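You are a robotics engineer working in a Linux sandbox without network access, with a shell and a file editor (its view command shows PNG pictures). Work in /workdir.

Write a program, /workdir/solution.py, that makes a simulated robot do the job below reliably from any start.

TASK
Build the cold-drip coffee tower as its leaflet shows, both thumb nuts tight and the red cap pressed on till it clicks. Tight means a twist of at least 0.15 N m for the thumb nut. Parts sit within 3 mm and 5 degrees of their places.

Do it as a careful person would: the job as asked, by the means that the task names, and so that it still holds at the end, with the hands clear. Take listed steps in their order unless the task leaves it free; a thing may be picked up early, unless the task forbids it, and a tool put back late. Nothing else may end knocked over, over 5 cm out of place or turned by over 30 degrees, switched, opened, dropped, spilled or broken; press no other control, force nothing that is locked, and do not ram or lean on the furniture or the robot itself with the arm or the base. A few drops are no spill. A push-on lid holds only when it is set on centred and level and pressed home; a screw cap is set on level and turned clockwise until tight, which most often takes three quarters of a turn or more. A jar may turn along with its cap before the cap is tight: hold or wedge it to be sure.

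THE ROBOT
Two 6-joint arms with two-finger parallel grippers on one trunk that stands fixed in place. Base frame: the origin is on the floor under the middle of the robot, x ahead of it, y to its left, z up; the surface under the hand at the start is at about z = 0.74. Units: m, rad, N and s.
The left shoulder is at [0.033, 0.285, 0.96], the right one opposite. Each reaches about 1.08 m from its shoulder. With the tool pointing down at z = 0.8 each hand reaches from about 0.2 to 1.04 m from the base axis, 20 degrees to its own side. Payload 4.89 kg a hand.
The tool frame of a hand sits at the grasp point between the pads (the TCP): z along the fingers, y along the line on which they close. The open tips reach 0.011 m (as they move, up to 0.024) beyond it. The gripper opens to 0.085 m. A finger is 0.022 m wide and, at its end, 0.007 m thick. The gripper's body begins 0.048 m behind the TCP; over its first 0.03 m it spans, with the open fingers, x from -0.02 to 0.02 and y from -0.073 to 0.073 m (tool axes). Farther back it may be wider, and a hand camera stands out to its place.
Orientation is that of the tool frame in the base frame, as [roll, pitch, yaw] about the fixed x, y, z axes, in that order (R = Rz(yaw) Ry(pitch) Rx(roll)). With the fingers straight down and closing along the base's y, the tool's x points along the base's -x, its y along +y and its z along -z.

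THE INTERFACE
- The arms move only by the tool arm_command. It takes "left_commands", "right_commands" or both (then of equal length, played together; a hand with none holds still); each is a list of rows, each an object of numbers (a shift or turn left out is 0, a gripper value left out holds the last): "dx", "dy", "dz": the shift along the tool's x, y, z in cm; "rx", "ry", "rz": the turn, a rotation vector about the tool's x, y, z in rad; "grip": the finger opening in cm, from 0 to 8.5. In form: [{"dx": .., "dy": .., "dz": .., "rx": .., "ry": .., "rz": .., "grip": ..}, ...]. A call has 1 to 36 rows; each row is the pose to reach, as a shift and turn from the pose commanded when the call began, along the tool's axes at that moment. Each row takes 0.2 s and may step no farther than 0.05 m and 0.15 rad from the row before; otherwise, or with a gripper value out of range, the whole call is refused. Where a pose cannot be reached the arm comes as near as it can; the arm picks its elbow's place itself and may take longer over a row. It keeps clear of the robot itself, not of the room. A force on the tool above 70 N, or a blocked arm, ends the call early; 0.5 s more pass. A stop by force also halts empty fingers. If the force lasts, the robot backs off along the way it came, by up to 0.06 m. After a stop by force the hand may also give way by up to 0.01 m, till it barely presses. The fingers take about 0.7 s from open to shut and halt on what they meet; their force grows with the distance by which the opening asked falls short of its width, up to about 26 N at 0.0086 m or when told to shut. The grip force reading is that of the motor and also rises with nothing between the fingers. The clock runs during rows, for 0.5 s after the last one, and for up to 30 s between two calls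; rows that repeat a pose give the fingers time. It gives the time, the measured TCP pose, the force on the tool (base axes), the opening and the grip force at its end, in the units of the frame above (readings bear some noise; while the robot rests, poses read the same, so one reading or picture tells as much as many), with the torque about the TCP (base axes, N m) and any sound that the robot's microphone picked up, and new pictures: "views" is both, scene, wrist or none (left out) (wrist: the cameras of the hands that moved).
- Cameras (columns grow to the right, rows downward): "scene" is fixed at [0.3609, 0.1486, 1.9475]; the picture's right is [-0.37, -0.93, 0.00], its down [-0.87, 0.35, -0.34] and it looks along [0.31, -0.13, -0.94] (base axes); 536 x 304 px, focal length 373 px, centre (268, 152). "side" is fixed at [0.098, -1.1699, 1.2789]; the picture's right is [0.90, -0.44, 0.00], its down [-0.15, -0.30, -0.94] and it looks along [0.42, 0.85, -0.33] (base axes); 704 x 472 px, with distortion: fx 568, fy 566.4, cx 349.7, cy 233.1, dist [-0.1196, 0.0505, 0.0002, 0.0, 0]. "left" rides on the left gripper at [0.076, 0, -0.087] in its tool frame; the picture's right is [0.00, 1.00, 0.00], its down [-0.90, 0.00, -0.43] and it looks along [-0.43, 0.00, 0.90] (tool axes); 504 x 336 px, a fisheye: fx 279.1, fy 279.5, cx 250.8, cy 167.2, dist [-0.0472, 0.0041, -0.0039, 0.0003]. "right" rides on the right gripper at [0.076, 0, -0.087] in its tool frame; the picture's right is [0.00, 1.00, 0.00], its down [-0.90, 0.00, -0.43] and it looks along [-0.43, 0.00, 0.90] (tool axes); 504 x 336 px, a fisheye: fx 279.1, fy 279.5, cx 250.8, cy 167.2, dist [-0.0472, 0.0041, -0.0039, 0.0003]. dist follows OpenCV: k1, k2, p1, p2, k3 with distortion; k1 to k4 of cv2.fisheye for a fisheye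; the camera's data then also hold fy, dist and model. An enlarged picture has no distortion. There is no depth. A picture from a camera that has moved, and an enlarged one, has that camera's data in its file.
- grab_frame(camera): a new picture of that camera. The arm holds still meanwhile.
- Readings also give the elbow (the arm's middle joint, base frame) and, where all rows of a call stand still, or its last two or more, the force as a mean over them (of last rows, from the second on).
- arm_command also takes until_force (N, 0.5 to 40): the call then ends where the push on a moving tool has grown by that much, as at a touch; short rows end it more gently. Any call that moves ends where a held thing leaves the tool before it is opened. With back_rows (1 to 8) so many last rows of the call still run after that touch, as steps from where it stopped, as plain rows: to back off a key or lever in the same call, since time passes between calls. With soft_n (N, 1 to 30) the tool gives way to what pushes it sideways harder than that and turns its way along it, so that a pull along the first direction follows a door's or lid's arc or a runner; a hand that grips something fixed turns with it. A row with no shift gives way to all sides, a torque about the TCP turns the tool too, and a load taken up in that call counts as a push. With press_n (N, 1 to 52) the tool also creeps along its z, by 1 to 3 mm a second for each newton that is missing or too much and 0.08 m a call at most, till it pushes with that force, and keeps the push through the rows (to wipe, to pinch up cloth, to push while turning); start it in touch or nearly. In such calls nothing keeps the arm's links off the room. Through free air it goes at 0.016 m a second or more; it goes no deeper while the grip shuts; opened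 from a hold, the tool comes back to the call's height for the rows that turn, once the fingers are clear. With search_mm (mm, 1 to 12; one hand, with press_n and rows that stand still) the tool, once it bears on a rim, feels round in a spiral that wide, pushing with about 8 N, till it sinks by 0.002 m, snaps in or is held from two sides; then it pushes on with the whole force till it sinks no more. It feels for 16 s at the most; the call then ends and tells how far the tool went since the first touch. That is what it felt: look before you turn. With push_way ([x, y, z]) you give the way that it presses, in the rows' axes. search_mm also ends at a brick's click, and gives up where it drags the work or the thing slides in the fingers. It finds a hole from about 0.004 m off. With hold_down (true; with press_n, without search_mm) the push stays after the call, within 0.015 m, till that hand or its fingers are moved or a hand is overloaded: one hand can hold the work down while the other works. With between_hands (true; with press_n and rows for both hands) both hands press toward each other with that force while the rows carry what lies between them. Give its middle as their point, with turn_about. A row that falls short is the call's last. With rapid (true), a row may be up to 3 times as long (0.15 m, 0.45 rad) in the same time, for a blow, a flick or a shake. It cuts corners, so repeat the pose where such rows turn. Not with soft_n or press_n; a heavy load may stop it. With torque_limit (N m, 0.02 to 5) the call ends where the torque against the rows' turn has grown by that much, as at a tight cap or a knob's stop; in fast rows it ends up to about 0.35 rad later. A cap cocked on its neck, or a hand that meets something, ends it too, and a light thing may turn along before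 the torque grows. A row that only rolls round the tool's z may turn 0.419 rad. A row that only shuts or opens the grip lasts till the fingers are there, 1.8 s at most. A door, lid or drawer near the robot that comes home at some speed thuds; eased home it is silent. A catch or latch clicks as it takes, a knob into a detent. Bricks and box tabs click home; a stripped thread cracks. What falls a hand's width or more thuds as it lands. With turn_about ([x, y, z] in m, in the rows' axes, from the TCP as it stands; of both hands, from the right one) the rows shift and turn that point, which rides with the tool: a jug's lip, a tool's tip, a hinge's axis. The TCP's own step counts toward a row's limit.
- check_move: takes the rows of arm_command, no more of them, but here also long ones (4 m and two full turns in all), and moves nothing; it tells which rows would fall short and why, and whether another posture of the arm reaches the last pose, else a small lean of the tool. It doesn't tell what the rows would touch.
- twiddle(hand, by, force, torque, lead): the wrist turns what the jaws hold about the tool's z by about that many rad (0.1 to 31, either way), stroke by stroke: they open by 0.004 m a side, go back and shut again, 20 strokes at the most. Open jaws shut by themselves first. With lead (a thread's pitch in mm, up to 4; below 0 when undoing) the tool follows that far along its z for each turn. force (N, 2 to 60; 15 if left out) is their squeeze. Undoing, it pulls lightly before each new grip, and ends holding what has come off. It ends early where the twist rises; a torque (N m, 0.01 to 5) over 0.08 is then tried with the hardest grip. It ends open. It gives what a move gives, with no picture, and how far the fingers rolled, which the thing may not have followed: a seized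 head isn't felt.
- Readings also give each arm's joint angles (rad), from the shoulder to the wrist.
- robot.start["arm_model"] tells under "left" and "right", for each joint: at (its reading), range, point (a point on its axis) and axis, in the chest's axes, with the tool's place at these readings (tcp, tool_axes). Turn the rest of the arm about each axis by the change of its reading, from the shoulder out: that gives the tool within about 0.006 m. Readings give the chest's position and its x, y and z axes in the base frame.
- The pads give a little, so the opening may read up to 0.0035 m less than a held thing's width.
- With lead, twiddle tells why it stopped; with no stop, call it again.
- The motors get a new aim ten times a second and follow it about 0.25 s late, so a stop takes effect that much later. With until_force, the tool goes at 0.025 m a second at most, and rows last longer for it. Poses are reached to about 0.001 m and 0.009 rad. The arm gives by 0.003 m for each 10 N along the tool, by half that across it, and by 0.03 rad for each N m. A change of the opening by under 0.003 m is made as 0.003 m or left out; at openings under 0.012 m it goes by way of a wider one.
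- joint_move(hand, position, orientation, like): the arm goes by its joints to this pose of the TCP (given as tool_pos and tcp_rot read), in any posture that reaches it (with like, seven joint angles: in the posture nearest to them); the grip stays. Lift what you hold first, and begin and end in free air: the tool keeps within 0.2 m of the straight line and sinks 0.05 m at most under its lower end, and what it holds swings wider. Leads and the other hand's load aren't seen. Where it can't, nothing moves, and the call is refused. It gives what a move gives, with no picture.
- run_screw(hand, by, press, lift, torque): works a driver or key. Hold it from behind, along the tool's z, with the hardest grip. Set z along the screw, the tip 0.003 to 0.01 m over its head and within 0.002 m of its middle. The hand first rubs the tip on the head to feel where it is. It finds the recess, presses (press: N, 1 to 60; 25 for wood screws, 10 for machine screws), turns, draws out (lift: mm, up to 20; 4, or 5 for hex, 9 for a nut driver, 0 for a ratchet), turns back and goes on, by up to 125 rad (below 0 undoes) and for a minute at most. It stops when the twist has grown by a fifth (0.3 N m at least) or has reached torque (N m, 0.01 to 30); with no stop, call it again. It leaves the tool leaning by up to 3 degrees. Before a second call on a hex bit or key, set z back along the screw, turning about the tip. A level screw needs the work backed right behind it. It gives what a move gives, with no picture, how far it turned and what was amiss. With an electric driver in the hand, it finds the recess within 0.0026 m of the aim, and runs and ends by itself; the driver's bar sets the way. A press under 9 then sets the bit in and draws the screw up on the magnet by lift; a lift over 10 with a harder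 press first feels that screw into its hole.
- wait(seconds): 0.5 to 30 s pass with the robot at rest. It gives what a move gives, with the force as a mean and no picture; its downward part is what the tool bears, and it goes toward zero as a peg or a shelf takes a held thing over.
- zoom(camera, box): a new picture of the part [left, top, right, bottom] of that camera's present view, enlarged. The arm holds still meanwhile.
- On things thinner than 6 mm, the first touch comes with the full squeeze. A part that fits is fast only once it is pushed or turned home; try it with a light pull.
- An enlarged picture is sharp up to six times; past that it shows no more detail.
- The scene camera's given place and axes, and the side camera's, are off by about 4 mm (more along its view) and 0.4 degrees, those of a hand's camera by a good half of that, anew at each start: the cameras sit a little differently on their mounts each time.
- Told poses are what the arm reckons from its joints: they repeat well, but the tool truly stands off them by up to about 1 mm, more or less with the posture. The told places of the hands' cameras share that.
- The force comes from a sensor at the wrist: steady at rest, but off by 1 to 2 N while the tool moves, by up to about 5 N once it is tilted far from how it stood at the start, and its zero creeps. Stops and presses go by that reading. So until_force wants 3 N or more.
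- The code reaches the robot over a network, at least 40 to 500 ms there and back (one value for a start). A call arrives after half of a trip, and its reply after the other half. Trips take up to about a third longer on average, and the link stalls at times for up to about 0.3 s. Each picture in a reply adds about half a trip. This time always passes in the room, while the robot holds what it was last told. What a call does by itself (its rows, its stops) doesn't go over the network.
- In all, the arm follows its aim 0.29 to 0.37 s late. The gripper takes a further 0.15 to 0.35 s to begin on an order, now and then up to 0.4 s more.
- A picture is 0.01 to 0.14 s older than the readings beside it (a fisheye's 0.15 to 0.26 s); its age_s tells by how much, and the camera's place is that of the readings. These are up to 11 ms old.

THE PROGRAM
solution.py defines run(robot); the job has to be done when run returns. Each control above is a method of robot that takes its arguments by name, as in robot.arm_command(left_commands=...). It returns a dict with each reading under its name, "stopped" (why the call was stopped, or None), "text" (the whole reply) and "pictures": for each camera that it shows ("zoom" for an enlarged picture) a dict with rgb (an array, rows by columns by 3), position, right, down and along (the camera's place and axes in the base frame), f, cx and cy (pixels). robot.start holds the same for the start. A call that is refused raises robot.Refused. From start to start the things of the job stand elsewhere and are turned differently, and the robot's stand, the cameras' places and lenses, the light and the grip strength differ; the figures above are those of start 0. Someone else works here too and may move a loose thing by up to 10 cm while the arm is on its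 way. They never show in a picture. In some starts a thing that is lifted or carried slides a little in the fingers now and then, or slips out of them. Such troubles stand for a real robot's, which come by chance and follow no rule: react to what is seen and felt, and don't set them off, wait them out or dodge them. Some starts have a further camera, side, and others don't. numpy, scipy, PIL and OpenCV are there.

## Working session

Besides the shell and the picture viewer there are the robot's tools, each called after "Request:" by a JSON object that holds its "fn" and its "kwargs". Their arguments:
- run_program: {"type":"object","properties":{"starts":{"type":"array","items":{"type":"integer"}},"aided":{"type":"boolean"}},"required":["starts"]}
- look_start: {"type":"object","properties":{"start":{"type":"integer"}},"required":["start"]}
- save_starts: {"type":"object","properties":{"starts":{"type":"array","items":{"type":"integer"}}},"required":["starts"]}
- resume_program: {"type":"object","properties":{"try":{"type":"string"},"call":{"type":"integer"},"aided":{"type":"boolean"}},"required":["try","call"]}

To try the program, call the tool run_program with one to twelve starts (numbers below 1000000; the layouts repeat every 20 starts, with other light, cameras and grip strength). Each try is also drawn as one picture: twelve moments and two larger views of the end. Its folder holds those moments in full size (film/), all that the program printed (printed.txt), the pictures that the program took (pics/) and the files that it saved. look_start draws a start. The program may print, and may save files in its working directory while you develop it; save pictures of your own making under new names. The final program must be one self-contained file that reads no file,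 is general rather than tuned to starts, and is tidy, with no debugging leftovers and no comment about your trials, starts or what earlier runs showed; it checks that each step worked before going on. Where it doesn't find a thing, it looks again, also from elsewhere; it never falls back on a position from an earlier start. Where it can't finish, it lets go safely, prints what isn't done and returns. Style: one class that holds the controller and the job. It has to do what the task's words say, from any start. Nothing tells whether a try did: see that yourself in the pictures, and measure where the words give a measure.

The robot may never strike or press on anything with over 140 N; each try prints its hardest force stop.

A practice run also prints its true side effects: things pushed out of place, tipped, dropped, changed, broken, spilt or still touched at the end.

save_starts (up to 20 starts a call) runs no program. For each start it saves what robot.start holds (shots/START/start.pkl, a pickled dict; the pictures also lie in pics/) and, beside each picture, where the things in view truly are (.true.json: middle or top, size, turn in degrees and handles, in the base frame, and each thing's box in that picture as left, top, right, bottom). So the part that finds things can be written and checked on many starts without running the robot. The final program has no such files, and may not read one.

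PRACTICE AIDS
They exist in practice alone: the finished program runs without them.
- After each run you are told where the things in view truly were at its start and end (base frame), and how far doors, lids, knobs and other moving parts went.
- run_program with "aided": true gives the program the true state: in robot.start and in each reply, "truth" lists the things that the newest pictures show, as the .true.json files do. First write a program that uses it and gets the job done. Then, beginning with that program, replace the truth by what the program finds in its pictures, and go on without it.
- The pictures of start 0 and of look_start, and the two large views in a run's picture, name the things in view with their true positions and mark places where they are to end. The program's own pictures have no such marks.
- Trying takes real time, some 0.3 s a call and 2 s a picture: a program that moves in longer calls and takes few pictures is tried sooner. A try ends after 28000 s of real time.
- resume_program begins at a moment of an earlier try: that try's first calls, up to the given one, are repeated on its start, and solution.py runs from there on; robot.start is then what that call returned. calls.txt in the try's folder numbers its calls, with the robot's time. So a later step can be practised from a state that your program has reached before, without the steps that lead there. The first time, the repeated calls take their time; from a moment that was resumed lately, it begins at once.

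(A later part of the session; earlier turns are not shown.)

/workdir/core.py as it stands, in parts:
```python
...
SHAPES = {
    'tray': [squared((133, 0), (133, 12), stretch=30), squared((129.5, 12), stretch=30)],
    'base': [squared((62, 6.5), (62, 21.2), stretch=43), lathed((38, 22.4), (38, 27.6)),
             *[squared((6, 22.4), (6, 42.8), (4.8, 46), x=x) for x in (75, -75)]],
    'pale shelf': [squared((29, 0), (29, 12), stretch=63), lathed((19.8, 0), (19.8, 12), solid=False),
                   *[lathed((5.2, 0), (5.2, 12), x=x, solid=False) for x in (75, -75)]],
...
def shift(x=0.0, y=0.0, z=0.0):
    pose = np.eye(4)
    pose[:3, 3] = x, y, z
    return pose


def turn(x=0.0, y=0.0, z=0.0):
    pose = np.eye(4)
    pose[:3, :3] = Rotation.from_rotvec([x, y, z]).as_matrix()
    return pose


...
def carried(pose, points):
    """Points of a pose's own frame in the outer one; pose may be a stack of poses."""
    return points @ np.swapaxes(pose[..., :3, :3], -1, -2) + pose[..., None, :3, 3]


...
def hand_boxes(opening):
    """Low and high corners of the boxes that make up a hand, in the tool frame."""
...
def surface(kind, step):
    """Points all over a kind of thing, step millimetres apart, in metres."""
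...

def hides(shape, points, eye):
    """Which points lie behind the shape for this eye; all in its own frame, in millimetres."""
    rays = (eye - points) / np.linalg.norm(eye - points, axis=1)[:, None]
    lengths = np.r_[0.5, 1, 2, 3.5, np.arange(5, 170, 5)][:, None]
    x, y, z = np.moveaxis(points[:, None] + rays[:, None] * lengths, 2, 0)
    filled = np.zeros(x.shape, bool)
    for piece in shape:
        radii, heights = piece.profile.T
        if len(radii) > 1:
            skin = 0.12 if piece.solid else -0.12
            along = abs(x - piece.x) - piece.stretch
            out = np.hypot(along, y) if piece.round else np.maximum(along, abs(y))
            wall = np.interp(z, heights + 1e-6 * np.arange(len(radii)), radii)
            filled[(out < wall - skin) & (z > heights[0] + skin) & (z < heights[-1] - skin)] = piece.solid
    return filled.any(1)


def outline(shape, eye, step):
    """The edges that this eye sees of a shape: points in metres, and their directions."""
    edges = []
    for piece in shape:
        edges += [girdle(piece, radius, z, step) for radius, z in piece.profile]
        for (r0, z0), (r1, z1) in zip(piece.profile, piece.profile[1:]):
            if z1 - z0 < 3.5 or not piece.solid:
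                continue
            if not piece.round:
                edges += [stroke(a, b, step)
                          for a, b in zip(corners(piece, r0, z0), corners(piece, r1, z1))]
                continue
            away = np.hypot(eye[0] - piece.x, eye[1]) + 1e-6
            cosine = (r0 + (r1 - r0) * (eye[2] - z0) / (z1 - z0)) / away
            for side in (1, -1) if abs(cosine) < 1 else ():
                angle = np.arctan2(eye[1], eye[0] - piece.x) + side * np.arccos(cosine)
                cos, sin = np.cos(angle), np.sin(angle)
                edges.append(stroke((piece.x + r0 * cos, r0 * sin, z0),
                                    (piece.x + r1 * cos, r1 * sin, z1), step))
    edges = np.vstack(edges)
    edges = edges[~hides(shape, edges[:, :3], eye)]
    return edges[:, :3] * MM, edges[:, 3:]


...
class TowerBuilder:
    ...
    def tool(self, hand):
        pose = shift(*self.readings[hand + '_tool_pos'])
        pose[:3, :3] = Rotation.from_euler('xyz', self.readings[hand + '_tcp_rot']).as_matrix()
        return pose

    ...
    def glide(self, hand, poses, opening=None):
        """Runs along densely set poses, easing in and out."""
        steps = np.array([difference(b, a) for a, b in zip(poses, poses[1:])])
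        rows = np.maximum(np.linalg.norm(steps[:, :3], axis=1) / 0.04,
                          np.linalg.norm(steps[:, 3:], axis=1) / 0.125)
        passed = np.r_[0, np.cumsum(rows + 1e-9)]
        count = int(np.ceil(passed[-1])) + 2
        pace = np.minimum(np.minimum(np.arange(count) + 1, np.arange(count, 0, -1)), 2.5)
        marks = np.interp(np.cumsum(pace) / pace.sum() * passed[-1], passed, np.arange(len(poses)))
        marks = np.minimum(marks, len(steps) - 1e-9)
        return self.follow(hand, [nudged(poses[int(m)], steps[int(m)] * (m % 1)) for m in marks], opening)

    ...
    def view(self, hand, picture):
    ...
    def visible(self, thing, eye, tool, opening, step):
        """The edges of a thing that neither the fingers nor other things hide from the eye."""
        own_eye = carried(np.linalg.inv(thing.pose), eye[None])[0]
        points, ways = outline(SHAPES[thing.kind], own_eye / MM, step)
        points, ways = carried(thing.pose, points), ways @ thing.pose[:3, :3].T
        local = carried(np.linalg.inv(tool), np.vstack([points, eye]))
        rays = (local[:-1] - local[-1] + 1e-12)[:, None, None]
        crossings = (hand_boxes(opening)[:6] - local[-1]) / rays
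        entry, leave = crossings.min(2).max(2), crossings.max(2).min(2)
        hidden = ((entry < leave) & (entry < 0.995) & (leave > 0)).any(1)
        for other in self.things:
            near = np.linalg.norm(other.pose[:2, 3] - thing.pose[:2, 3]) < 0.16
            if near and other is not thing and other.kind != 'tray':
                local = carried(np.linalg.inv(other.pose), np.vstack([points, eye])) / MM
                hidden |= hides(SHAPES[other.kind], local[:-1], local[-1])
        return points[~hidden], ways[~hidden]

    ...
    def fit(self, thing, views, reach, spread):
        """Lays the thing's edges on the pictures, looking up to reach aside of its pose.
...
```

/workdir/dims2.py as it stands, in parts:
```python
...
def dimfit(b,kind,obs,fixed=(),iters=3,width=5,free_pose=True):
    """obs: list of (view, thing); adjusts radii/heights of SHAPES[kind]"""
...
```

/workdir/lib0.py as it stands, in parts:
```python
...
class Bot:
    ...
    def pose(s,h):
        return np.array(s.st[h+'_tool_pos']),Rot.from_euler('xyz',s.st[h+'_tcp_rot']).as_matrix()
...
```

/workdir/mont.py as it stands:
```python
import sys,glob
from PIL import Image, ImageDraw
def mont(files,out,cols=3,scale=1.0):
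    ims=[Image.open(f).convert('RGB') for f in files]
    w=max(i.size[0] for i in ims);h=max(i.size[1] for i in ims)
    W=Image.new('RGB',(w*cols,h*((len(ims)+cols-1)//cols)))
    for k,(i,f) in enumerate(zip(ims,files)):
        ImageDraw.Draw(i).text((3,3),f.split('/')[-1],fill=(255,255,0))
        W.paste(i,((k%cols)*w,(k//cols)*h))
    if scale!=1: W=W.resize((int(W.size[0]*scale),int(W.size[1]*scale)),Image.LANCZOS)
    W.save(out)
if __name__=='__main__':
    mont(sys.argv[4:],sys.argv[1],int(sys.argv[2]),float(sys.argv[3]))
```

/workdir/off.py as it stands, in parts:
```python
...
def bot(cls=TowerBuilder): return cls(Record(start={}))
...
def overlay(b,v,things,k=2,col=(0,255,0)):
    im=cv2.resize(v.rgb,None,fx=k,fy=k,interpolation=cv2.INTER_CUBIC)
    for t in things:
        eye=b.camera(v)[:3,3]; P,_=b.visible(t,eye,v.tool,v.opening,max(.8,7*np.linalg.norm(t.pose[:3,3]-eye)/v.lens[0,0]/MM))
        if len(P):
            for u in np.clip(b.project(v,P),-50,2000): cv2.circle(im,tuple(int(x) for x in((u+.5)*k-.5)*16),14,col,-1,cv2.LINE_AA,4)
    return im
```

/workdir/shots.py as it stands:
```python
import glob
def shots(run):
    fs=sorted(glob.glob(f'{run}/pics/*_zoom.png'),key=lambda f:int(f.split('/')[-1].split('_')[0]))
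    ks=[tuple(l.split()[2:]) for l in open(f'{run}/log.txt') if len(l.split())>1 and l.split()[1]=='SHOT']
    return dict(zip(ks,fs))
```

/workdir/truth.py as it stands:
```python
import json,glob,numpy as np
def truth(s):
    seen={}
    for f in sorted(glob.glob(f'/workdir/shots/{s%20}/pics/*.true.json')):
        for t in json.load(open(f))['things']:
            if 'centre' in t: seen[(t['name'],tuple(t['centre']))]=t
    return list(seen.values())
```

Request:
{"fn": "run_program", "kwargs": {"starts": [0,3,7,8,10,13], "aided": true}}

```text
start 0: the program ran to its end; ended at 413 s after 252 calls; force stops 0; side effects: none; picture: runs/013_start0/film.png
truly, at the start (base frame, m): drip tower base middle [0.616, 0.105, 0.763], turned -84.0 degrees; small carafe middle [0.784, 0.509, 0.784], turned 71.0 degrees; drip collar middle [0.56, 0.345, 0.753], turned -90.0 degrees; lower post middle [0.79, -0.13, 0.815], turned -90.0 degrees; upper post middle [0.79, -0.25, 0.805], turned -90.0 degrees; lower post middle [0.79, -0.19, 0.815], turned -90.0 degrees; upper post middle [0.79, -0.31, 0.805], turned -90.0 degrees; dark shelf middle [0.71, -0.215, 0.758], turned -90.0 degrees; pale shelf middle [0.568, -0.358, 0.756], turned 9.0 degrees; amber grounds glass middle [0.778, 0.385, 0.788], turned -90.0 degrees; stone filter middle [0.675, 0.487, 0.773], turned -90.0 degrees; drip spreader middle [0.574, 0.518, 0.755], turned -88.0 degrees; blue water glass middle [0.66, 0.568, 0.791], turned -95.0 degrees; drip valve middle [0.725, 0.32, 0.809], turned -90.0 degrees; tank lid middle [0.571, 0.438, 0.753], turned -88.0 degrees; thumb nut middle [0.546, -0.108, 0.752], turned 104.0 degrees
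truly, at the end (base frame, m): drip tower base middle [0.616, 0.105, 0.763], turned -84.0 degrees; small carafe middle [0.617, 0.106, 0.802], turned 29.0 degrees; drip collar middle [0.617, 0.105, 0.843], turned -117.0 degrees; lower post middle [0.608, 0.179, 0.833], turned -174.0 degrees; upper post middle [0.79, -0.25, 0.806], turned -92.0 degrees; lower post middle [0.625, 0.032, 0.833], turned -84.0 degrees; upper post middle [0.511, 0.111, 0.768], turned -175.0 degrees; dark shelf middle [0.514, 0.116, 0.746], turned -85.0 degrees; pale shelf middle [0.568, -0.358, 0.756], turned 9.0 degrees; amber grounds glass middle [0.723, -0.055, 0.768], turned -104.0 degrees; stone filter middle [0.767, 0.207, 0.755], turned 179.0 degrees; drip spreader middle [0.951, 0.225, 0.75], turned 47.0 degrees; blue water glass middle [0.66, 0.568, 0.791], turned -95.0 degrees; drip valve middle [0.725, 0.32, 0.809], turned -90.0 degrees; tank lid middle [0.571, 0.438, 0.753], turned -88.0 degrees; thumb nut middle [0.546, -0.108, 0.752], turned 104.0 degrees
steps 10 real 494 is_seated@2/109 follow_tower@5/169 place@5/169 is_seated@5/172 follow_tower@6/187 place@6/187 is_seated@6/190 follow_tower@7/204 place@7/204 is_seated@7/207 follow_tower@8/220 place@8/220 is_seated@8/223 follow_tower@9/237 place@9/237 is_seated@9/240 SLIP@10/252

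start 3: the program ran to its end; ended at 231 s after 126 calls; force stops 0; side effects: none; picture: runs/013_start3/film.png
truly, at the start (base frame, m): drip tower base middle [0.779, 0.003, 0.763], turned -85.0 degrees; small carafe middle [0.892, 0.391, 0.784], turned -96.0 degrees; drip collar middle [0.697, 0.26, 0.753], turned -90.0 degrees; lower post middle [0.89, -0.23, 0.815], turned -90.0 degrees; upper post middle [0.89, -0.35, 0.805], turned -90.0 degrees; lower post middle [0.89, -0.29, 0.815], turned -90.0 degrees; upper post middle [0.89, -0.41, 0.805], turned -90.0 degrees; dark shelf middle [0.81, -0.315, 0.758], turned -90.0 degrees; pale shelf middle [0.718, -0.315, 0.758], turned -90.0 degrees; amber grounds glass middle [0.94, 0.272, 0.788], turned -73.0 degrees; stone filter middle [0.797, 0.435, 0.773], turned -47.0 degrees; drip spreader middle [0.713, 0.402, 0.754], turned -90.0 degrees; blue water glass middle [0.817, 0.311, 0.795], turned -90.0 degrees; drip valve middle [0.862, 0.234, 0.809], turned -90.0 degrees; tank lid middle [0.722, 0.33, 0.753], turned -90.0 degrees; thumb nut middle [0.634, -0.23, 0.752], turned 28.0 degrees
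truly, at the end (base frame, m): drip tower base middle [0.734, 0.005, 0.763], turned -73.0 degrees; small carafe middle [1.033, 0.192, 0.78], turned -78.0 degrees; drip collar middle [0.93, 0.066, 0.749], turned 54.0 degrees; lower post middle [0.89, -0.23, 0.815], turned -90.0 degrees; upper post middle [0.89, -0.35, 0.805], turned -90.0 degrees; lower post middle [0.747, 0.142, 0.811], turned -175.0 degrees; upper post middle [0.89, -0.41, 0.805], turned -90.0 degrees; dark shelf middle [0.81, -0.315, 0.758], turned -90.0 degrees; pale shelf middle [0.718, -0.315, 0.758], turned -90.0 degrees; amber grounds glass middle [0.94, 0.272, 0.788], turned -73.0 degrees; stone filter middle [0.797, 0.435, 0.773], turned -47.0 degrees; drip spreader middle [0.713, 0.402, 0.754], turned -90.0 degrees; blue water glass middle [0.817, 0.311, 0.795], turned -90.0 degrees; drip valve middle [0.862, 0.234, 0.809], turned -90.0 degrees; tank lid middle [0.722, 0.33, 0.753], turned -90.0 degrees; thumb nut middle [0.634, -0.23, 0.752], turned 28.0 degrees
 follow
    stopped = self.call('arm_command', **{hand + '_commands': rows}, **options)['stopped']
              ~~~~~~~~~^^^^^^^^^^^^^^^^^^^^^^^^^^^^^^^^^^^^^^^^^^^^^^^^^^^^^^^^
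  File "solution.py", line 989, in call
    r = super().call(control, **k)
  File "solution.py", line 327, in call
    reply = getattr(self.robot, control)(**arguments)
           ~~~~~~~~~~~~^^
Refused: row 1 steps farther than a row can; nothing moved

steps 4 real 262 follow_tower@1/74 follow_tower@1/87 place@1/87 is_seated@1/90 follow_tower@2/103 place@2/103 is_seated@2/106 follow_tower@3/121 place@3/121 is_seated@3/124

start 7: the program ran to its end; ended at 262 s after 143 calls; force stops 0; side effects: none; picture: runs/013_start7/film.png
truly, at the start (base frame, m): drip tower base middle [0.606, 0.023, 0.763], turned -102.0 degrees; small carafe middle [0.699, 0.451, 0.784], turned -99.0 degrees; drip collar middle [0.51, 0.295, 0.753], turned -90.0 degrees; lower post middle [0.74, -0.18, 0.815], turned -90.0 degrees; upper post middle [0.74, -0.3, 0.805], turned -90.0 degrees; lower post middle [0.74, -0.24, 0.815], turned -90.0 degrees; upper post middle [0.74, -0.36, 0.805], turned -90.0 degrees; dark shelf middle [0.68, -0.447, 0.746], turned 7.0 degrees; pale shelf middle [0.568, -0.265, 0.758], turned -90.0 degrees; amber grounds glass middle [0.763, 0.358, 0.788], turned -6.0 degrees; stone filter middle [0.625, 0.437, 0.773], turned -90.0 degrees; drip spreader middle [0.494, 0.47, 0.755], turned -23.0 degrees; blue water glass middle [0.67, 0.359, 0.795], turned 69.0 degrees; drip valve middle [0.675, 0.27, 0.809], turned -90.0 degrees; tank lid middle [0.535, 0.365, 0.753], turned -90.0 degrees; thumb nut middle [0.498, -0.185, 0.752], turned -90.0 degrees
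truly, at the end (base frame, m): drip tower base middle [0.606, 0.023, 0.763], turned -102.0 degrees; small carafe middle [0.606, 0.023, 0.802], turned -139.0 degrees; drip collar middle [0.604, 0.024, 0.849], turned -84.0 degrees; lower post middle [0.628, -0.142, 0.766], turned -46.0 degrees; upper post middle [0.74, -0.3, 0.805], turned -90.0 degrees; lower post middle [0.74, -0.24, 0.815], turned -90.0 degrees; upper post middle [0.74, -0.36, 0.805], turned -90.0 degrees; dark shelf middle [0.68, -0.447, 0.746], turned 7.0 degrees; pale shelf middle [0.567, -0.266, 0.758], turned -89.0 degrees; amber grounds glass middle [0.763, 0.358, 0.788], turned -6.0 degrees; stone filter middle [0.625, 0.437, 0.773], turned -90.0 degrees; drip spreader middle [0.494, 0.47, 0.755], turned -23.0 degrees; blue water glass middle [0.67, 0.359, 0.795], turned 69.0 degrees; drip valve middle [0.675, 0.27, 0.809], turned -90.0 degrees; tank lid middle [0.535, 0.365, 0.753], turned -90.0 degrees; thumb nut middle [0.498, -0.185, 0.752], turned -90.0 degrees
steps 3 real 300 pick@2/92 is_seated@2/130 SLIP@3/143

start 8: the program ran to its end; ended at 700 s after 380 calls; force stops 0; side effects: drip shelf top was dropped, not set down; drip cup was dropped, not set down; drip upper was dropped, not set down; drip upper was dropped, not set down; picture: runs/013_start8/film.png
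truly, at the start (base frame, m): drip tower base middle [0.665, 0.098, 0.763], turned -56.0 degrees; small carafe middle [0.786, 0.446, 0.784], turned -176.0 degrees; drip collar middle [0.56, 0.345, 0.753], turned -90.0 degrees; lower post middle [0.79, -0.13, 0.815], turned -90.0 degrees; upper post middle [0.79, -0.25, 0.805], turned -90.0 degrees; lower post middle [0.79, -0.19, 0.815], turned -90.0 degrees; upper post middle [0.79, -0.31, 0.805], turned -90.0 degrees; dark shelf middle [0.71, -0.215, 0.758], turned -90.0 degrees; pale shelf middle [0.637, -0.21, 0.758], turned 88.0 degrees; amber grounds glass middle [0.811, 0.35, 0.788], turned -165.0 degrees; stone filter middle [0.675, 0.487, 0.773], turned -90.0 degrees; drip spreader middle [0.575, 0.573, 0.753], turned 3.0 degrees; blue water glass middle [0.658, 0.574, 0.791], turned -66.0 degrees; drip valve middle [0.725, 0.32, 0.809], turned -90.0 degrees; tank lid middle [0.553, 0.467, 0.753], turned 21.0 degrees; thumb nut middle [0.548, -0.135, 0.752], turned -90.0 degrees
truly, at the end (base frame, m): drip tower base middle [0.666, 0.093, 0.763], turned -57.0 degrees; small carafe middle [0.667, 0.092, 0.802], turned 155.0 degrees; drip collar middle [0.667, 0.092, 0.843], turned -107.0 degrees; lower post middle [0.626, 0.155, 0.833], turned -147.0 degrees; upper post middle [0.706, 0.031, 0.939], turned -57.0 degrees; lower post middle [0.706, 0.031, 0.833], turned -147.0 degrees; upper post middle [0.457, 0.159, 0.752], turned 91.0 degrees; dark shelf middle [0.816, 0.167, 0.746], turned 170.0 degrees; pale shelf middle [0.565, 0.005, 0.753], turned -56.0 degrees; amber grounds glass middle [0.934, 0.151, 0.768], turned -24.0 degrees; stone filter middle [0.697, -0.055, 0.769], turned 151.0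 degrees; drip spreader middle [0.754, 0.094, 0.764], turned 22.0 degrees; blue water glass middle [0.658, 0.574, 0.791], turned -66.0 degrees; drip valve middle [0.725, 0.32, 0.809], turned -90.0 degrees; tank lid middle [0.553, 0.467, 0.753], turned 21.0 degrees; thumb nut middle [0.49, 0.083, 0.748], turned 154.0 degrees
steps 13 real 789 is_seated@2/118 follow_tower@5/179 place@5/179 is_seated@5/182 follow_tower@6/197 place@6/197 is_seated@6/200 follow_tower@7/215 place@7/215 is_seated@7/218 follow_tower@8/233 place@8/233 is_seated@8/236 follow_tower@9/252 place@9/252 is_seated@9/255 follow_tower@10/270 place@10/270 is_seated@10/273 follow_tower@11/287 place@11/287 is_seated@11/290 follow_tower@12/305 place@12/305 is_seated@12/309 pick@13/309 pick@13/326 pick@13/344 pick@13/362

start 10: the program ran to its end; ended at 633 s after 386 calls; force stops 0; side effects: drip upper on the floor; drip nut on the floor; drip tank broken; drip shelf top was dropped, not set down; drip upper was dropped, not set down; drip valve was dropped, not set down; picture: runs/013_start10/film.png
truly, at the start (base frame, m): drip tower base middle [0.699, 0.023, 0.763], turned -101.0 degrees; small carafe middle [0.875, 0.437, 0.784], turned -90.0 degrees; drip collar middle [0.66, 0.295, 0.753], turned -90.0 degrees; lower post middle [0.89, -0.18, 0.815], turned -90.0 degrees; upper post middle [0.89, -0.3, 0.805], turned -90.0 degrees; lower post middle [0.89, -0.24, 0.815], turned -90.0 degrees; upper post middle [0.89, -0.36, 0.805], turned -90.0 degrees; dark shelf middle [0.81, -0.265, 0.758], turned -90.0 degrees; pale shelf middle [0.718, -0.265, 0.758], turned -90.0 degrees; amber grounds glass middle [0.878, 0.335, 0.788], turned -90.0 degrees; stone filter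 middle [0.684, 0.524, 0.769], turned -150.0 degrees; drip spreader middle [0.787, 0.522, 0.753], turned -57.0 degrees; blue water glass middle [0.794, 0.394, 0.795], turned 1.0 degrees; drip valve middle [0.825, 0.27, 0.809], turned -90.0 degrees; tank lid middle [0.682, 0.427, 0.753], turned -6.0 degrees; thumb nut middle [0.648, -0.185, 0.752], turned -90.0 degrees
truly, at the end (base frame, m): drip tower base middle [0.699, 0.023, 0.763], turned -101.0 degrees; small carafe middle [0.698, 0.023, 0.802], turned -131.0 degrees; drip collar middle [0.699, 0.024, 0.843], turned -114.0 degrees; lower post middle [0.685, -0.049, 0.833], turned -102.0 degrees; upper post middle [0.692, -0.12, 0.752], turned 0.0 degrees; lower post middle [0.714, 0.096, 0.833], turned 169.0 degrees; upper post middle [0.554, 0.016, 0.012], turned -52.0 degrees; dark shelf middle [0.817, -0.005, 0.759], turned -141.0 degrees; pale shelf middle [0.887, -0.089, 0.753], turned -166.0 degrees; amber grounds glass middle [0.792, 0.194, 0.767], turned -70.0 degrees; stone filter middle [0.78, 0.026, 0.763], turned 117.0 degrees; drip spreader middle [0.857, -0.242, 0.754], turned -66.0 degrees; blue water glass middle [13.971, 9.449, -59.997], turned 89.0 degrees; drip valve middle [0.683, 0.188, 0.748], turned -59.0 degrees; tank lid middle [0.611, 0.404, 0.754], turned 17.0 degrees; thumb nut middle [0.866, -0.204, 0.755], turned -175.0 degrees
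steps 16 real 761 is_seated@2/110 follow_tower@5/171 place@5/171 is_seated@5/174 follow_tower@6/189 place@6/189 is_seated@6/192 follow_tower@7/207 place@7/207 is_seated@7/210 follow_tower@8/225 place@8/225 is_seated@8/228 follow_tower@9/241 place@9/241 is_seated@9/244 follow_tower@10/258 place@10/258 is_seated@10/261 follow_tower@11/274 place@11/274 is_seated@11/277 follow_tower@12/293 place@12/293 is_seated@12/297 follow_tower@13/312 place@13/312 is_seated@13/316 follow_tower@14/330 place@14/330 is_seated@14/333 follow_tower@15/347 place@15/347 is_seated@15/350 pick@16/360 SLIP@16/386

start 13: the program ran to its end; ended at 768 s after 443 calls; force stops 0; side effects: drip shelf top was dropped, not set down; drip upper was dropped, not set down; drip cup was dropped, not set down; drip upper was dropped, not set down; drip tank was dropped, not set down; drip valve was dropped, not set down; picture: runs/013_start13/film.png
truly, at the start (base frame, m): drip tower base middle [0.572, 0.112, 0.763], turned -54.0 degrees; small carafe middle [0.76, 0.522, 0.784], turned -126.0 degrees; drip collar middle [0.532, 0.369, 0.753], turned -91.0 degrees; lower post middle [0.74, -0.13, 0.815], turned -90.0 degrees; upper post middle [0.74, -0.25, 0.805], turned -90.0 degrees; lower post middle [0.74, -0.19, 0.815], turned -90.0 degrees; upper post middle [0.74, -0.31, 0.805], turned -90.0 degrees; dark shelf middle [0.66, -0.215, 0.758], turned -90.0 degrees; pale shelf middle [0.568, -0.215, 0.758], turned -90.0 degrees; amber grounds glass middle [0.751, 0.406, 0.788], turned -91.0 degrees; stone filter middle [0.663, 0.539, 0.773], turned 93.0 degrees; drip spreader middle [0.55, 0.511, 0.754], turned -91.0 degrees; blue water glass middle [0.653, 0.419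, 0.795], turned -91.0 degrees; drip valve middle [0.697, 0.341, 0.809], turned -91.0 degrees; tank lid middle [0.559, 0.439, 0.753], turned -91.0 degrees; thumb nut middle [0.497, -0.099, 0.752], turned -55.0 degrees
truly, at the end (base frame, m): 
steps 17 real 917 follow_tower@5/169 place@5/169 is_seated@5/172 follow_tower@6/187 place@6/187 is_seated@6/190 is_seated@7/216 is_seated@8/241 follow_tower@9/256 place@9/256 is_seated@9/259 follow_tower@10/275 place@10/275 is_seated@10/278 follow_tower@11/292 place@11/292 is_seated@11/295 follow_tower@12/310 place@12/310 is_seated@12/314 follow_tower@13/328 place@13/328 is_seated@13/332 follow_tower@14/345 place@14/345 is_seated@14/348 follow_tower@15/362 place@15/362 is_seated@15/365 follow_tower@16/378 place@16/378 is_seated@16/381 pick@17/383 pick@17/398 pick@17/413 pick@17/428
```

```bash
cd /workdir && grep -A22 "STEP 5" runs/013_start0/log.txt | cut -c1-170; grep -B1 -A12 "take_stock" runs/013_start3/log.txt | cut -c1-200;  grep -h -A14 "STEP 2" runs/013_start7/log.txt | cut -c1-170; grep -h SLIP runs/013_start*/log.txt | cut -c1-200; python mont.py pics/a.png 3 1 runs/013_start0/ov_0169_base.jpg runs/013_start3/ov_0074_base.jpg runs/013_start3/ov_0087_base.jpg
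```

```text
 155   254 === STEP 5 dark shelf
 155   254 plan -> total 0.9 cost 0.5 grip (4.9 0.0 24.0 t14.3) open 72 heading 90
 155   254  plan -> total 0.9 cost 0.5 grip (4.9 0.0 24.0 t14.3) open 72 heading 90
 158   260  fit dark shelf [158] q0.90 [0.3 -0.6 0.6|-0.7 -0.3 0.0] (709.6 -214.9 753.5 t0.3) err [-0.4  0.1  1.5]
 158   260  fit dark shelf [158] q0.92 [0.0 -0.0 0.1|-0.1 -0.3 0.0] (709.6 -214.9 753.6 t0.3) err [-0.4  0.1  1.6]
 160   267  CALL arm_command {'until_force': 4.5} stopped= None (710.1 -209.7 799.7 t14.7) F [-0.8 -0.6  0.5] T [0.11, -0.12, 0.04] w 72.4 
 161   267  fit dark shelf [161] q0.89 [0.0 0.1 -0.1|0.2 0.2 0.0] (709.6 -214.8 753.5 t0.1) err [-0.3  0.2  1.5]
 161   267  fit dark shelf [158, 161] q0.90 [-0.0 -0.1 0.0|-0.0 -0.0 -0.0] (709.6 -214.8 753.5 t0.1) err [-0.4  0.2  1.5]
 163   271  CALL arm_command {'until_force': 4.5} stopped= None (709.4 -210.2 777.6 t14.1) F [-0.5  0.   0.1] T [0.03, -0.09, 0.03] w 72.4 
 164   271  fit dark shelf [164] q0.79 [-0.2 -0.1 0.1|0.1 0.4 -0.0] (709.5 -214.9 753.6 t0.5) err [-0.5  0.1  1.6]
 164   271  fit dark shelf [158, 161, 164] q0.86 [0.1 0.1 -0.1|-0.1 0.0 -0.0] (709.5 -214.9 753.6 t0.5) err [-0.4  0.1  1.6]
 165   273  grip -> 58.0 asked 0.0 force 25.9
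 166   273   fit dark shelf [166] q0.77 [-0.8 -0.1 -0.0|-0.0 0.3 -0.1] (708.8 -214.9 753.5 t0.8) err [-0.2  0.1  1.5]
 166   273  inspect -> (np.True_, '(-1.3 0.7 24.7 t14.1)', array([13.9, -0.8]))
 166   273 pick -> True
 166   273  outlook -> [-4.1 38.6 95.4|0.0 0.0 0.0]
 169   279   fit base [169] q0.27 [0.2 -2.2 -0.3|0.0 0.0 0.2] (615.3 104.9 738.8 t0.0) err [-0.7 -0.1 -1.2]
 169   279  follow_tower -> False
 169   279 place -> (False, '[-4.4 39.7 93.8|-0.2 0.0 0.0]')
 170   281 grip -> 63.2 asked 63.0 force 0.1
 172   283  fit dark shelf [172] q0.33 [-0.5 5.0 0.1|-1.5 -0.7 0.5] (610.2 151.3 963.9 t1.8) err [ 95.1  35.5 223.9]
 172   283 is_seated -> (False, '[-4.9 44.7 93.9|-1.7 -0.6 0.5]')
 172   283 === STEP 6 amber glass
  65   121  find -> ('nut', ('0.47/0.83', '(625.3 -349.2 744.8 t0.5)'))
  65   121 take_stock -> True
  67   133   fit base [67] q0.81 [-0.6 -0.0 0.9|-0.1 -0.0 -0.0] (779.2 2.8 740.9 t0.1) err [ 0.2 -0.2  0.9]
  67   133  follow_tower -> True
  69   138  CALL arm_command {'until_force': 4.5} stopped= None (771.9 77.9 793.5 t0.3) F [0.2 0.3 0.4] T [-0.05, 0.03, -0.02] w 30.4 
  70   139  grip -> 12.0 asked 0.0 force 31.8
  71   143  CALL arm_command {'until_force': 25} stopped= None (712.3 77.9 791.6 t0.3) F [ 3.6  0.7 -0.2] T [-0.04, -0.06, 0.37] w 14.0 
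  72   145  grip -> 29.6 asked 30.0 force 0.0
  74   146   fit base [74] q0.29 [1.5 -2.4 -0.2|-0.0 0.0 1.6] (719.4 0.4 739.9 t0.5) err [-14.4  -4.5  -0.1]
  74   146  follow_tower -> False
  74   146 === STEP 1 carafe
  74   146 plan -> total 0.0 cost 0.0 grip (0.0 0.0 88.4 t0.0) open 62 heading -0
  74   146  plan -> total 0.0 cost 0.0 grip (0.0 0.0 88.4 t0.0) open 62 heading -0
  76   151  fit carafe [76] q0.66 [-0.8 -0.5 -0.2|-0.6 0.0 -0.0] (891.1 390.6 745.5 t0.4) err [-1.2 -0.6  1.5]
  87   167 === STEP 2 collar
  87   167 plan -> total 0.1 cost 0.0 grip (0.0 0.0 31.0 t0.0) open 64 heading 30
  87   167  plan -> total 0.1 cost 0.0 grip (0.0 0.0 31.0 t0.0) open 64 heading 30
  89   170  fit collar [89] q0.91 [0.6 -1.0 -0.8|0.0 -0.1 -0.0] (509.8 294.6 745.3 t0.4) err [-0.2 -0.5  1.8]
  89   170  fit collar [89] q0.91 [0.0 0.0 -0.0|0.0 -0.0 -0.0] (509.8 294.6 745.2 t0.4) err [-0.2 -0.5  1.7]
  91   178  CALL arm_command {'until_force': 4.5} stopped= None (510.0 293.8 798.4 t0.6) F [ 0.2 -0.8  0.4] T [0.13, 0.05, 0.04] w 64.0 
  92   178  fit collar [92] q0.20 [6.8 6.0 0.4|0.3 -0.4 -0.0] (516.6 300.6 745.7 t0.9) err [-49.5   2.5   2.2]
  92   178 pick -> False
 108   198 find -> ('blue glass', ('0.59/0.95', '(669.4 359.2 746.2 t0.2)'))
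 108   198 find -> ('amber glass', ('0.67/0.93', '(762.3 357.9 746.1 t0.3)'))
 108   198 find -> ('lid', ('0.45/0.76', '(534.5 365.6 746.8 t1.3)'))
 108   198 find -> ('collar', ('0.63/0.88', '(565.9 298.2 746.6 t0.4)'))
 108   198 find -> ('spreader', ('0.51/0.85', '(493.1 470.9 746.8 t2.5)'))
 108   198 find -> ('valve', ('0.59/0.90', '(674.6 270.1 747.0 t0.3)'))
 108   198 find -> ('filter', ('0.47/0.77', '(624.5 437.4 747.0 t0.3)'))
 252   413   SLIP time: 413.3 / left_tool_pos: [0.4502, 0.4504, 1.1001] / left_tcp_rot: [3.138, -0.002, 3.14] / left_wrist_force: [0.2, -0.5, 0.2] / left_torque: [0.1, 0.02, -0.01] / left_grip_width: 
 386   633   SLIP time: 632.8 / left_tool_pos: [0.6543, 0.4168, 0.7795] / left_tcp_rot: [-3.138, -0.492, -2.885] / left_wrist_force: [0.6, 0.7, 1.0] / left_mean force: [2.25, 1.26, 6.91] / left_torque
 143   262   SLIP time: 261.7 / left_tool_pos: [0.4494, 0.45, 1.0997] / left_tcp_rot: [3.142, 0.004, 3.14] / left_wrist_force: [-0.1, -1.3, -0.1] / left_torque: [0.21, -0.02, -0.01] / left_grip_width:
```

View /workdir/pics/a.png

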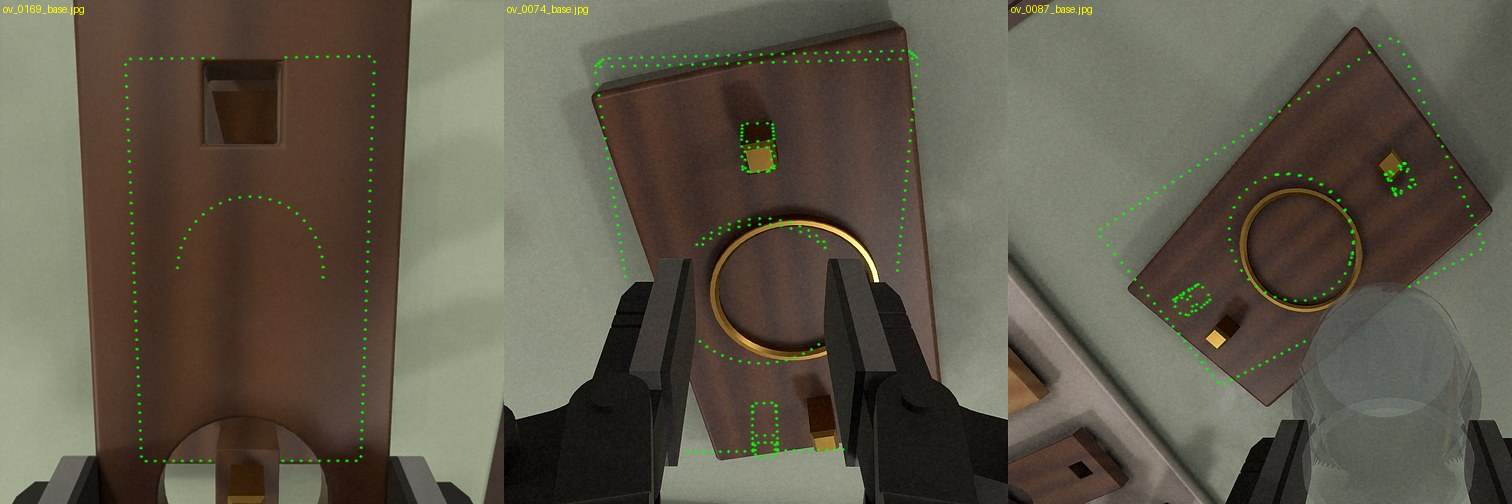

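```bash
cd /workdir && python - <<'E'
s=open('core.py').read()
old=s[s.index("def hides(shape"):s.index("def outline(shape")]
new='''def spans(boxes, eye, points):
    """Where the lines from the eye (0) to the points (1) enter and leave each box."""
    crossings = (boxes - eye) / (points - eye + 1e-12)[:, None, None]
    return crossings.min(2).max(2), crossings.max(2).min(2)


def hides(shape, points, eye):
    """Which points lie behind the shape for this eye; all in its own frame, in millimetres."""
    half, top = shape[0].profile[:, 0].max(), max(piece.profile[-1, 1] for piece in shape)
    box = np.array([[-half - shape[0].stretch, -half, 0], [half + shape[0].stretch, half, top]])
    entry, leave = spans(box[None], eye, points)
    entry, leave = np.maximum(entry, 0), np.minimum(leave, 1)
    marks = leave + (entry - leave) * np.r_[0.004, 0.01, 0.02, np.linspace(0.035, 0.98, 34)]
    x, y, z = np.moveaxis(eye + (points - eye)[:, None] * marks[..., None], 2, 0)
    filled = np.zeros(x.shape, bool)
    for piece in shape:
        radii, heights = piece.profile.T
        if len(radii) > 1:
            skin = 0.12 if piece.solid else -0.12
            along = abs(x - piece.x) - piece.stretch
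            out = np.hypot(along, y) if piece.round else np.maximum(along, abs(y))
            wall = np.interp(z, heights + 1e-6 * np.arange(len(radii)), radii)
            filled[(out < wall - skin) & (z > heights[0] + skin) & (z < heights[-1] - skin)] = piece.solid
    return (filled & (entry < leave)).any(1)


'''
s=s.replace(old,new)
s=s.replace('''        rays = (local[:-1] - local[-1] + 1e-12)[:, None, None]
        crossings = (hand_boxes(opening)[:6] - local[-1]) / rays
        entry, leave = crossings.min(2).max(2), crossings.max(2).min(2)
''','''        entry, leave = spans(hand_boxes(opening)[:6], local[-1], local[:-1])
''')
s=s.replace("thing.pose[:2, 3]) < 0.16","thing.pose[:2, 3]) < 0.25")
s=s.replace('''        """Runs along densely set poses, easing in and out."""
''','''        """Runs along densely set poses, easing in and out."""
        poses = [self.tool(hand), *poses[1:]]
''')
open('core.py','w').write(s)
E
cat > fitsdb.py <<'E'
import pickle,glob
from off import *
from dims2 import dimfit
def records(pat,kind):
    out=[]
    for f in sorted(sum((glob.glob(f'runs/{p}/fits.pkl') for p in pat.split()),[])):
        seen=set()
        R=pickle.load(open(f,'rb'))
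        for r in R:
            if r['kind']==kind and r['n'] not in seen and 'rgb' in r: seen.add(r['n']); r['run']=f.split('/')[1]; out.append(r)
        del R
    return out
def load(r):
    b=bot(); h=r['hand']; b.mounts[h]=r['mount']; T=r['tool']
    b.readings.update({h+'_tool_pos':T[:3,3],h+'_tcp_rot':Rotation.from_matrix(T[:3,:3]).as_euler('xyz'),h+'_grip_width':r['opening']})
    K=r['lens']; c=r['told']; rgb=cv2.imdecode(r['rgb'],1)
    v=b.view(h,dict(rgb=rgb,position=c[:3,3],right=c[:3,0],down=c[:3,1],along=c[:3,2],f=K[0,0],fy=K[1,1],cx=K[0,2]+.5,cy=K[1,2]+.5)); v.rgb=rgb
    t=Record(kind=r['kind'],pose=r['pose'].copy()); b.things=[Record(kind=k,pose=p) for k,p in r['others']]+[t]
    c=carried(t.pose,np.array([[0,0,surface(t.kind,5)[:,2].max()/2]]))[0]
    tr=min(r['truth'],key=lambda x:np.linalg.norm(c-x['centre']),default=None)
    if tr and np.linalg.norm(c-tr['centre'])>0.006: tr=None
    return b,v,t,tr
def level(t,z):
    t.pose=shift(*t.pose[:2,3],z)@turn(z=np.arctan2(t.pose[1,0],t.pose[0,0]))
def resting(pat,kind,dz=0.0):
    obs=[]
    for r in records(pat,kind):
        if r['held'] or r['q']<0.4: continue
        b,v,t,tr=load(r)
        if tr and tr['tilt']==0:
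            c=carried(t.pose,np.array([[0,0,surface(t.kind,5)[:,2].max()*.7]]))[0]; t.pose[:2,3]=c[:2]
            level(t,tr['foot_top_z'][0]+dz); t.z0=t.pose[2,3]; t.zs=.0007; t.ts=.002; t.q=b.fit(t,[v],.002,(t.zs,t.ts)); t.name=(r['run'],r['n']); obs.append((b,v,t))
    return obs
def sheet(obs,out='pics/a.png',cols=3,k=1):
    ims=[overlay(b,v,[t],k) for b,v,t in obs]; H=max(i.shape[0] for i in ims);W=max(i.shape[1] for i in ims)
    S=np.zeros((H*((len(ims)+cols-1)//cols),W*cols,3),np.uint8)
    for i,im in enumerate(ims): S[i//cols*H:i//cols*H+im.shape[0],i%cols*W:i%cols*W+im.shape[1]]=im
    Image.fromarray(S).save(out)
E
cat > t7.py <<'E'
from fitsdb import *
for kind in sys.argv[2:]:
    kind=kind.replace('_',' ')
    obs=resting(sys.argv[1],kind,0.001)
    print(kind,len(obs),'q',np.mean([t.q for _,_,t in obs]).round(2),'dz',(np.mean([t.pose[2,3]-t.z0 for _,_,t in obs])*1e3).round(2))
    top=max(p.profile[:,1].max() for p in SHAPES[kind])
    dimfit(None,kind,obs[:24],fixed={('z',0),('z',top)},iters=4)
    print('   dz',(np.array([t.pose[2,3]-t.z0 for _,_,t in obs[:24]])*1e3).round(1))
E
(python t7.py '013_*' collar carafe lower_post upper_post dark_shelf pale_shelf > /tmp/a.txt 2>&1 & python t7.py '013_*' amber_glass blue_glass filter spreader nut valve lid  > /tmp/b.txt 2>&1; wait); cat /tmp/a.txt /tmp/b.txt | cut -c1-330
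```

```text
collar 20 q 0.9 dz 0.68
collar [[[20.87, 0.0], [20.87, 8.0], [24.14, 8.0], [25.11, 8.88], [25.11, 17.85], [24.14, 19.0]], [[9.0, 0.0], [9.0, 14.89], [13.02, 19.0]]] q 0.92
   support {(0, 0): 0.95, (0, 3): 1.0, (0, 3.5): 1.0, (0, 4): 0.93, (0, 5): 0.81, (1, 0): 0.9, (1, 1): 0.96, (1, 2): 0.97}
   dz [-0.5  0.3  0.6 -0.6 -0.1  0.  -0.2  0.3  0.5  0.2  0.1  0.6  0.9 -0.4 -0.1  0.5  0.4 -0.3  0.5  0.7]
carafe 28 q 0.68 dz 0.5
carafe [[[33.18, 0.0], [33.18, 45.92], [24.2, 64.44], [24.2, 80.0]], [[21.12, 80.0]]] q 0.78
   support {(0, 0): 0.73, (0, 0.5): 0.92, (0, 1): 0.61, (0, 1.5): 0.85, (0, 2): 0.3, (0, 2.5): 0.96, (0, 3): 0.87, (1, 0): 0.92}
   dz [-0.8  0.2 -0.   0.  -0.2 -0.5 -0.9 -0.4 -0.6 -0.4 -0.3 -0.2 -0.1 -0.1 -0.2 -0.4  0.   0.1  0.   0.2  0.3  0.1  0.  -0.1]
lower post 38 q 0.89 dz -0.03
lower post [[[11.93, -0.0], [11.93, 107.78], [6.06, 107.78], [6.06, 139.53], [4.55, 142.0]]] q 0.98
   support {(0, 0): 0.96, (0, 0.5): 1.0, (0, 1): 0.96, (0, 2): 0.98, (0, 2.5): 0.99, (0, 3): 0.94, (0, 4): 0.98}
   dz [ 1.9  0.5  0.7  0.1  0.2  0.1  0.5  0.3  0.3  0.1  0.6  0.  -1.  -0.6  0.2 -0.4  0.3  0.4  0.5 -0.3  0.2  0.3  0.5 -0.1]
upper post 24 q 0.87 dz -0.63
upper post [[[11.96, -0.0], [11.96, 100.53]], [[4.0, 100.53], [4.0, 121.46], [3.01, 123.0]]] q 0.91
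   support {(0, 0): 0.95, (0, 0.5): 0.99, (0, 1): 0.85, (1, 0): 0.77, (1, 0.5): 0.92, (1, 1): 0.74, (1, 2): 0.67}
   dz [-0.2 -0.6 -0.4 -0.3 -0.9  0.1 -0.7 -0.   0.2 -0.1 -0.5  0.5  0.3 -0.3  0.1 -0.7 -1.2  0.3  0.4  0.3 -0.1 -1.1  0.1 -0.7]
dark shelf 12 q 0.86 dz 0.23
dark shelf [[[29.04, 0.0], [29.04, 12.0]], [[17.21, 0.0], [17.21, 12.0]], [[6.62, 0.0], [6.62, 12.0]], [[6.81, 0.0], [6.81, 12.0]]] q 0.88
   support {(0, 1): 0.93, (1, 0): 0.88, (1, 1): 0.99, (2, 0): 0.85, (2, 1): 0.7, (3, 0): 0.79, (3, 1): 0.59}
   dz [ 0.6  0.4  0.7 -0.1 -0.6 -0.3  0.7  0.2  0.6  0.3  0.5  0.4]
pale shelf 9 q 0.85 dz 0.07
pale shelf [[[29.0, 0.0], [29.0, 12.0]], [[20.25, 0.0], [20.25, 12.0]], [[4.92, 0.0], [4.92, 12.0]], [[4.75, 0.0], [4.75, 12.0]]] q 0.93
   support {(0, 0.5): 0.0, (0, 1): 0.98, (1, 0): 0.84, (1, 1): 0.95, (2, 0): 0.67, (2, 1): 0.87, (3, 0): 0.67, (3, 1): 0.74}
   dz [-0.2 -0.  -0.6 -1.  -0.2 -0.2  0.1  0.3  0.4]
amber glass 12 q 0.98 dz 0.7
amber glass [[[16.5, 0.0], [16.5, 23.47], [27.96, 23.47], [27.96, 88.0]], [[24.96, 26.17], [24.96, 88.0]]] q 0.98
   support {(0, 2): 0.96, (0, 2.5): 0.98, (0, 3): 1.0, (1, 0): 0.98, (1, 1): 0.98}
   dz [1.1 0.9 0.7 1.3 0.2 0.8 1.  1.2 1.2 1.3 0.8 1.4]
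blue glass 6 q 0.99 dz 0.71
blue glass [[[19.0, 0.0], [19.0, 22.78], [27.98, 22.78], [27.98, 102.0]], [[24.99, 25.71], [24.99, 102.0]]] q 0.99
   support {(0, 2): 0.97, (0, 2.5): 1.0, (0, 3): 1.0, (1, 0): 0.98, (1, 1): 0.98}
   dz [0.4 0.8 1.1 0.8 1.1 0.8]
filter 12 q 0.76 dz 0.93
filter [[[24.13, 1.17], [24.13, 3.88], [22.59, 5.48], [2.5, 5.48], [2.5, 44.9], [6.54, 44.9], [6.54, 55.96], [5.06, 57.5]]] q 0.93
   support {(0, 0): 0.97, (0, 1): 0.96, (0, 2): 0.87, (0, 3): 0.8, (0, 3.5): 0.94, (0, 5): 0.97, (0, 5.5): 0.94, (0, 6): 0.97, (0, 7): 0.98}
   dz [0.6 0.5 0.8 0.5 0.5 0.8 0.3 0.6 0.8 0.6 0.8 0.7]
spreader 3 q 0.73 dz -0.15
spreader [[[24.4, 0.0], [24.4, 6.23], [27.87, 6.23], [27.87, 20.0]], [[25.32, 10.04], [25.32, 20.0]], [[6.11, 10.04]], [[7.84, 10.04]], [[12.15, 10.04]], [[13.91, 10.04]], [[18.22, 10.04]], [[19.96, 10.04]]] q 0.77
   support {(0, 2): 0.84, (0, 2.5): 0.57, (0, 3): 0.79, (1, 0): 0.51, (1, 1): 0.74, (2, 0): 0.88, (3, 0): 0.65, (4, 0): 0.82, (5, 0): 0.68, (6, 0): 0.83, (7, 0): 0.77}
   dz [0.  0.  0.7]
nut 9 q 0.61 dz -1.4
nut [[[9.0, -0.0], [9.0, 3.45], [12.55, 3.45], [12.55, 16.0]], [[4.87, -0.0], [4.87, 16.0]]] q 0.77
   support {(0, 2): 0.58, (0, 2.5): 0.64, (0, 3): 0.85, (1, 0): 0.39, (1, 1): 0.96}
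   dz [-2.  -2.4 -1.8 -3.4 -2.3 -1.7 -1.4 -1.8 -1.3]
valve 6 q 0.87 dz 0.43
valve [[[5.58, 0.0], [5.58, 30.16], [10.95, 30.16], [10.95, 32.81], [4.01, 32.81], [4.01, 128.25], [2.83, 129.5]]] q 0.92
   support {(0, 0): 0.09, (0, 0.5): 0.36, (0, 2): 0.75, (0, 3): 0.99, (0, 4): 0.87, (0, 4.5): 0.94, (0, 5): 1.0, (0, 6): 0.97}
   dz [1.1 1.9 1.8 0.9 0.7 0.9]
lid 9 q 0.9 dz 1.05
lid [[[24.4, 0.0], [24.4, 8.11], [29.03, 8.11], [29.03, 16.74], [27.84, 18.0]], [[4.95, 0.0], [4.95, 18.0]]] q 0.91
   support {(0, 2): 0.93, (0, 2.5): 0.77, (0, 3): 1.0, (0, 4): 0.86, (1, 0): 0.48, (1, 1): 0.83}
   dz [1.3 0.7 1.  0.3 0.8 1.2 0.7 0.8 0.6]
```

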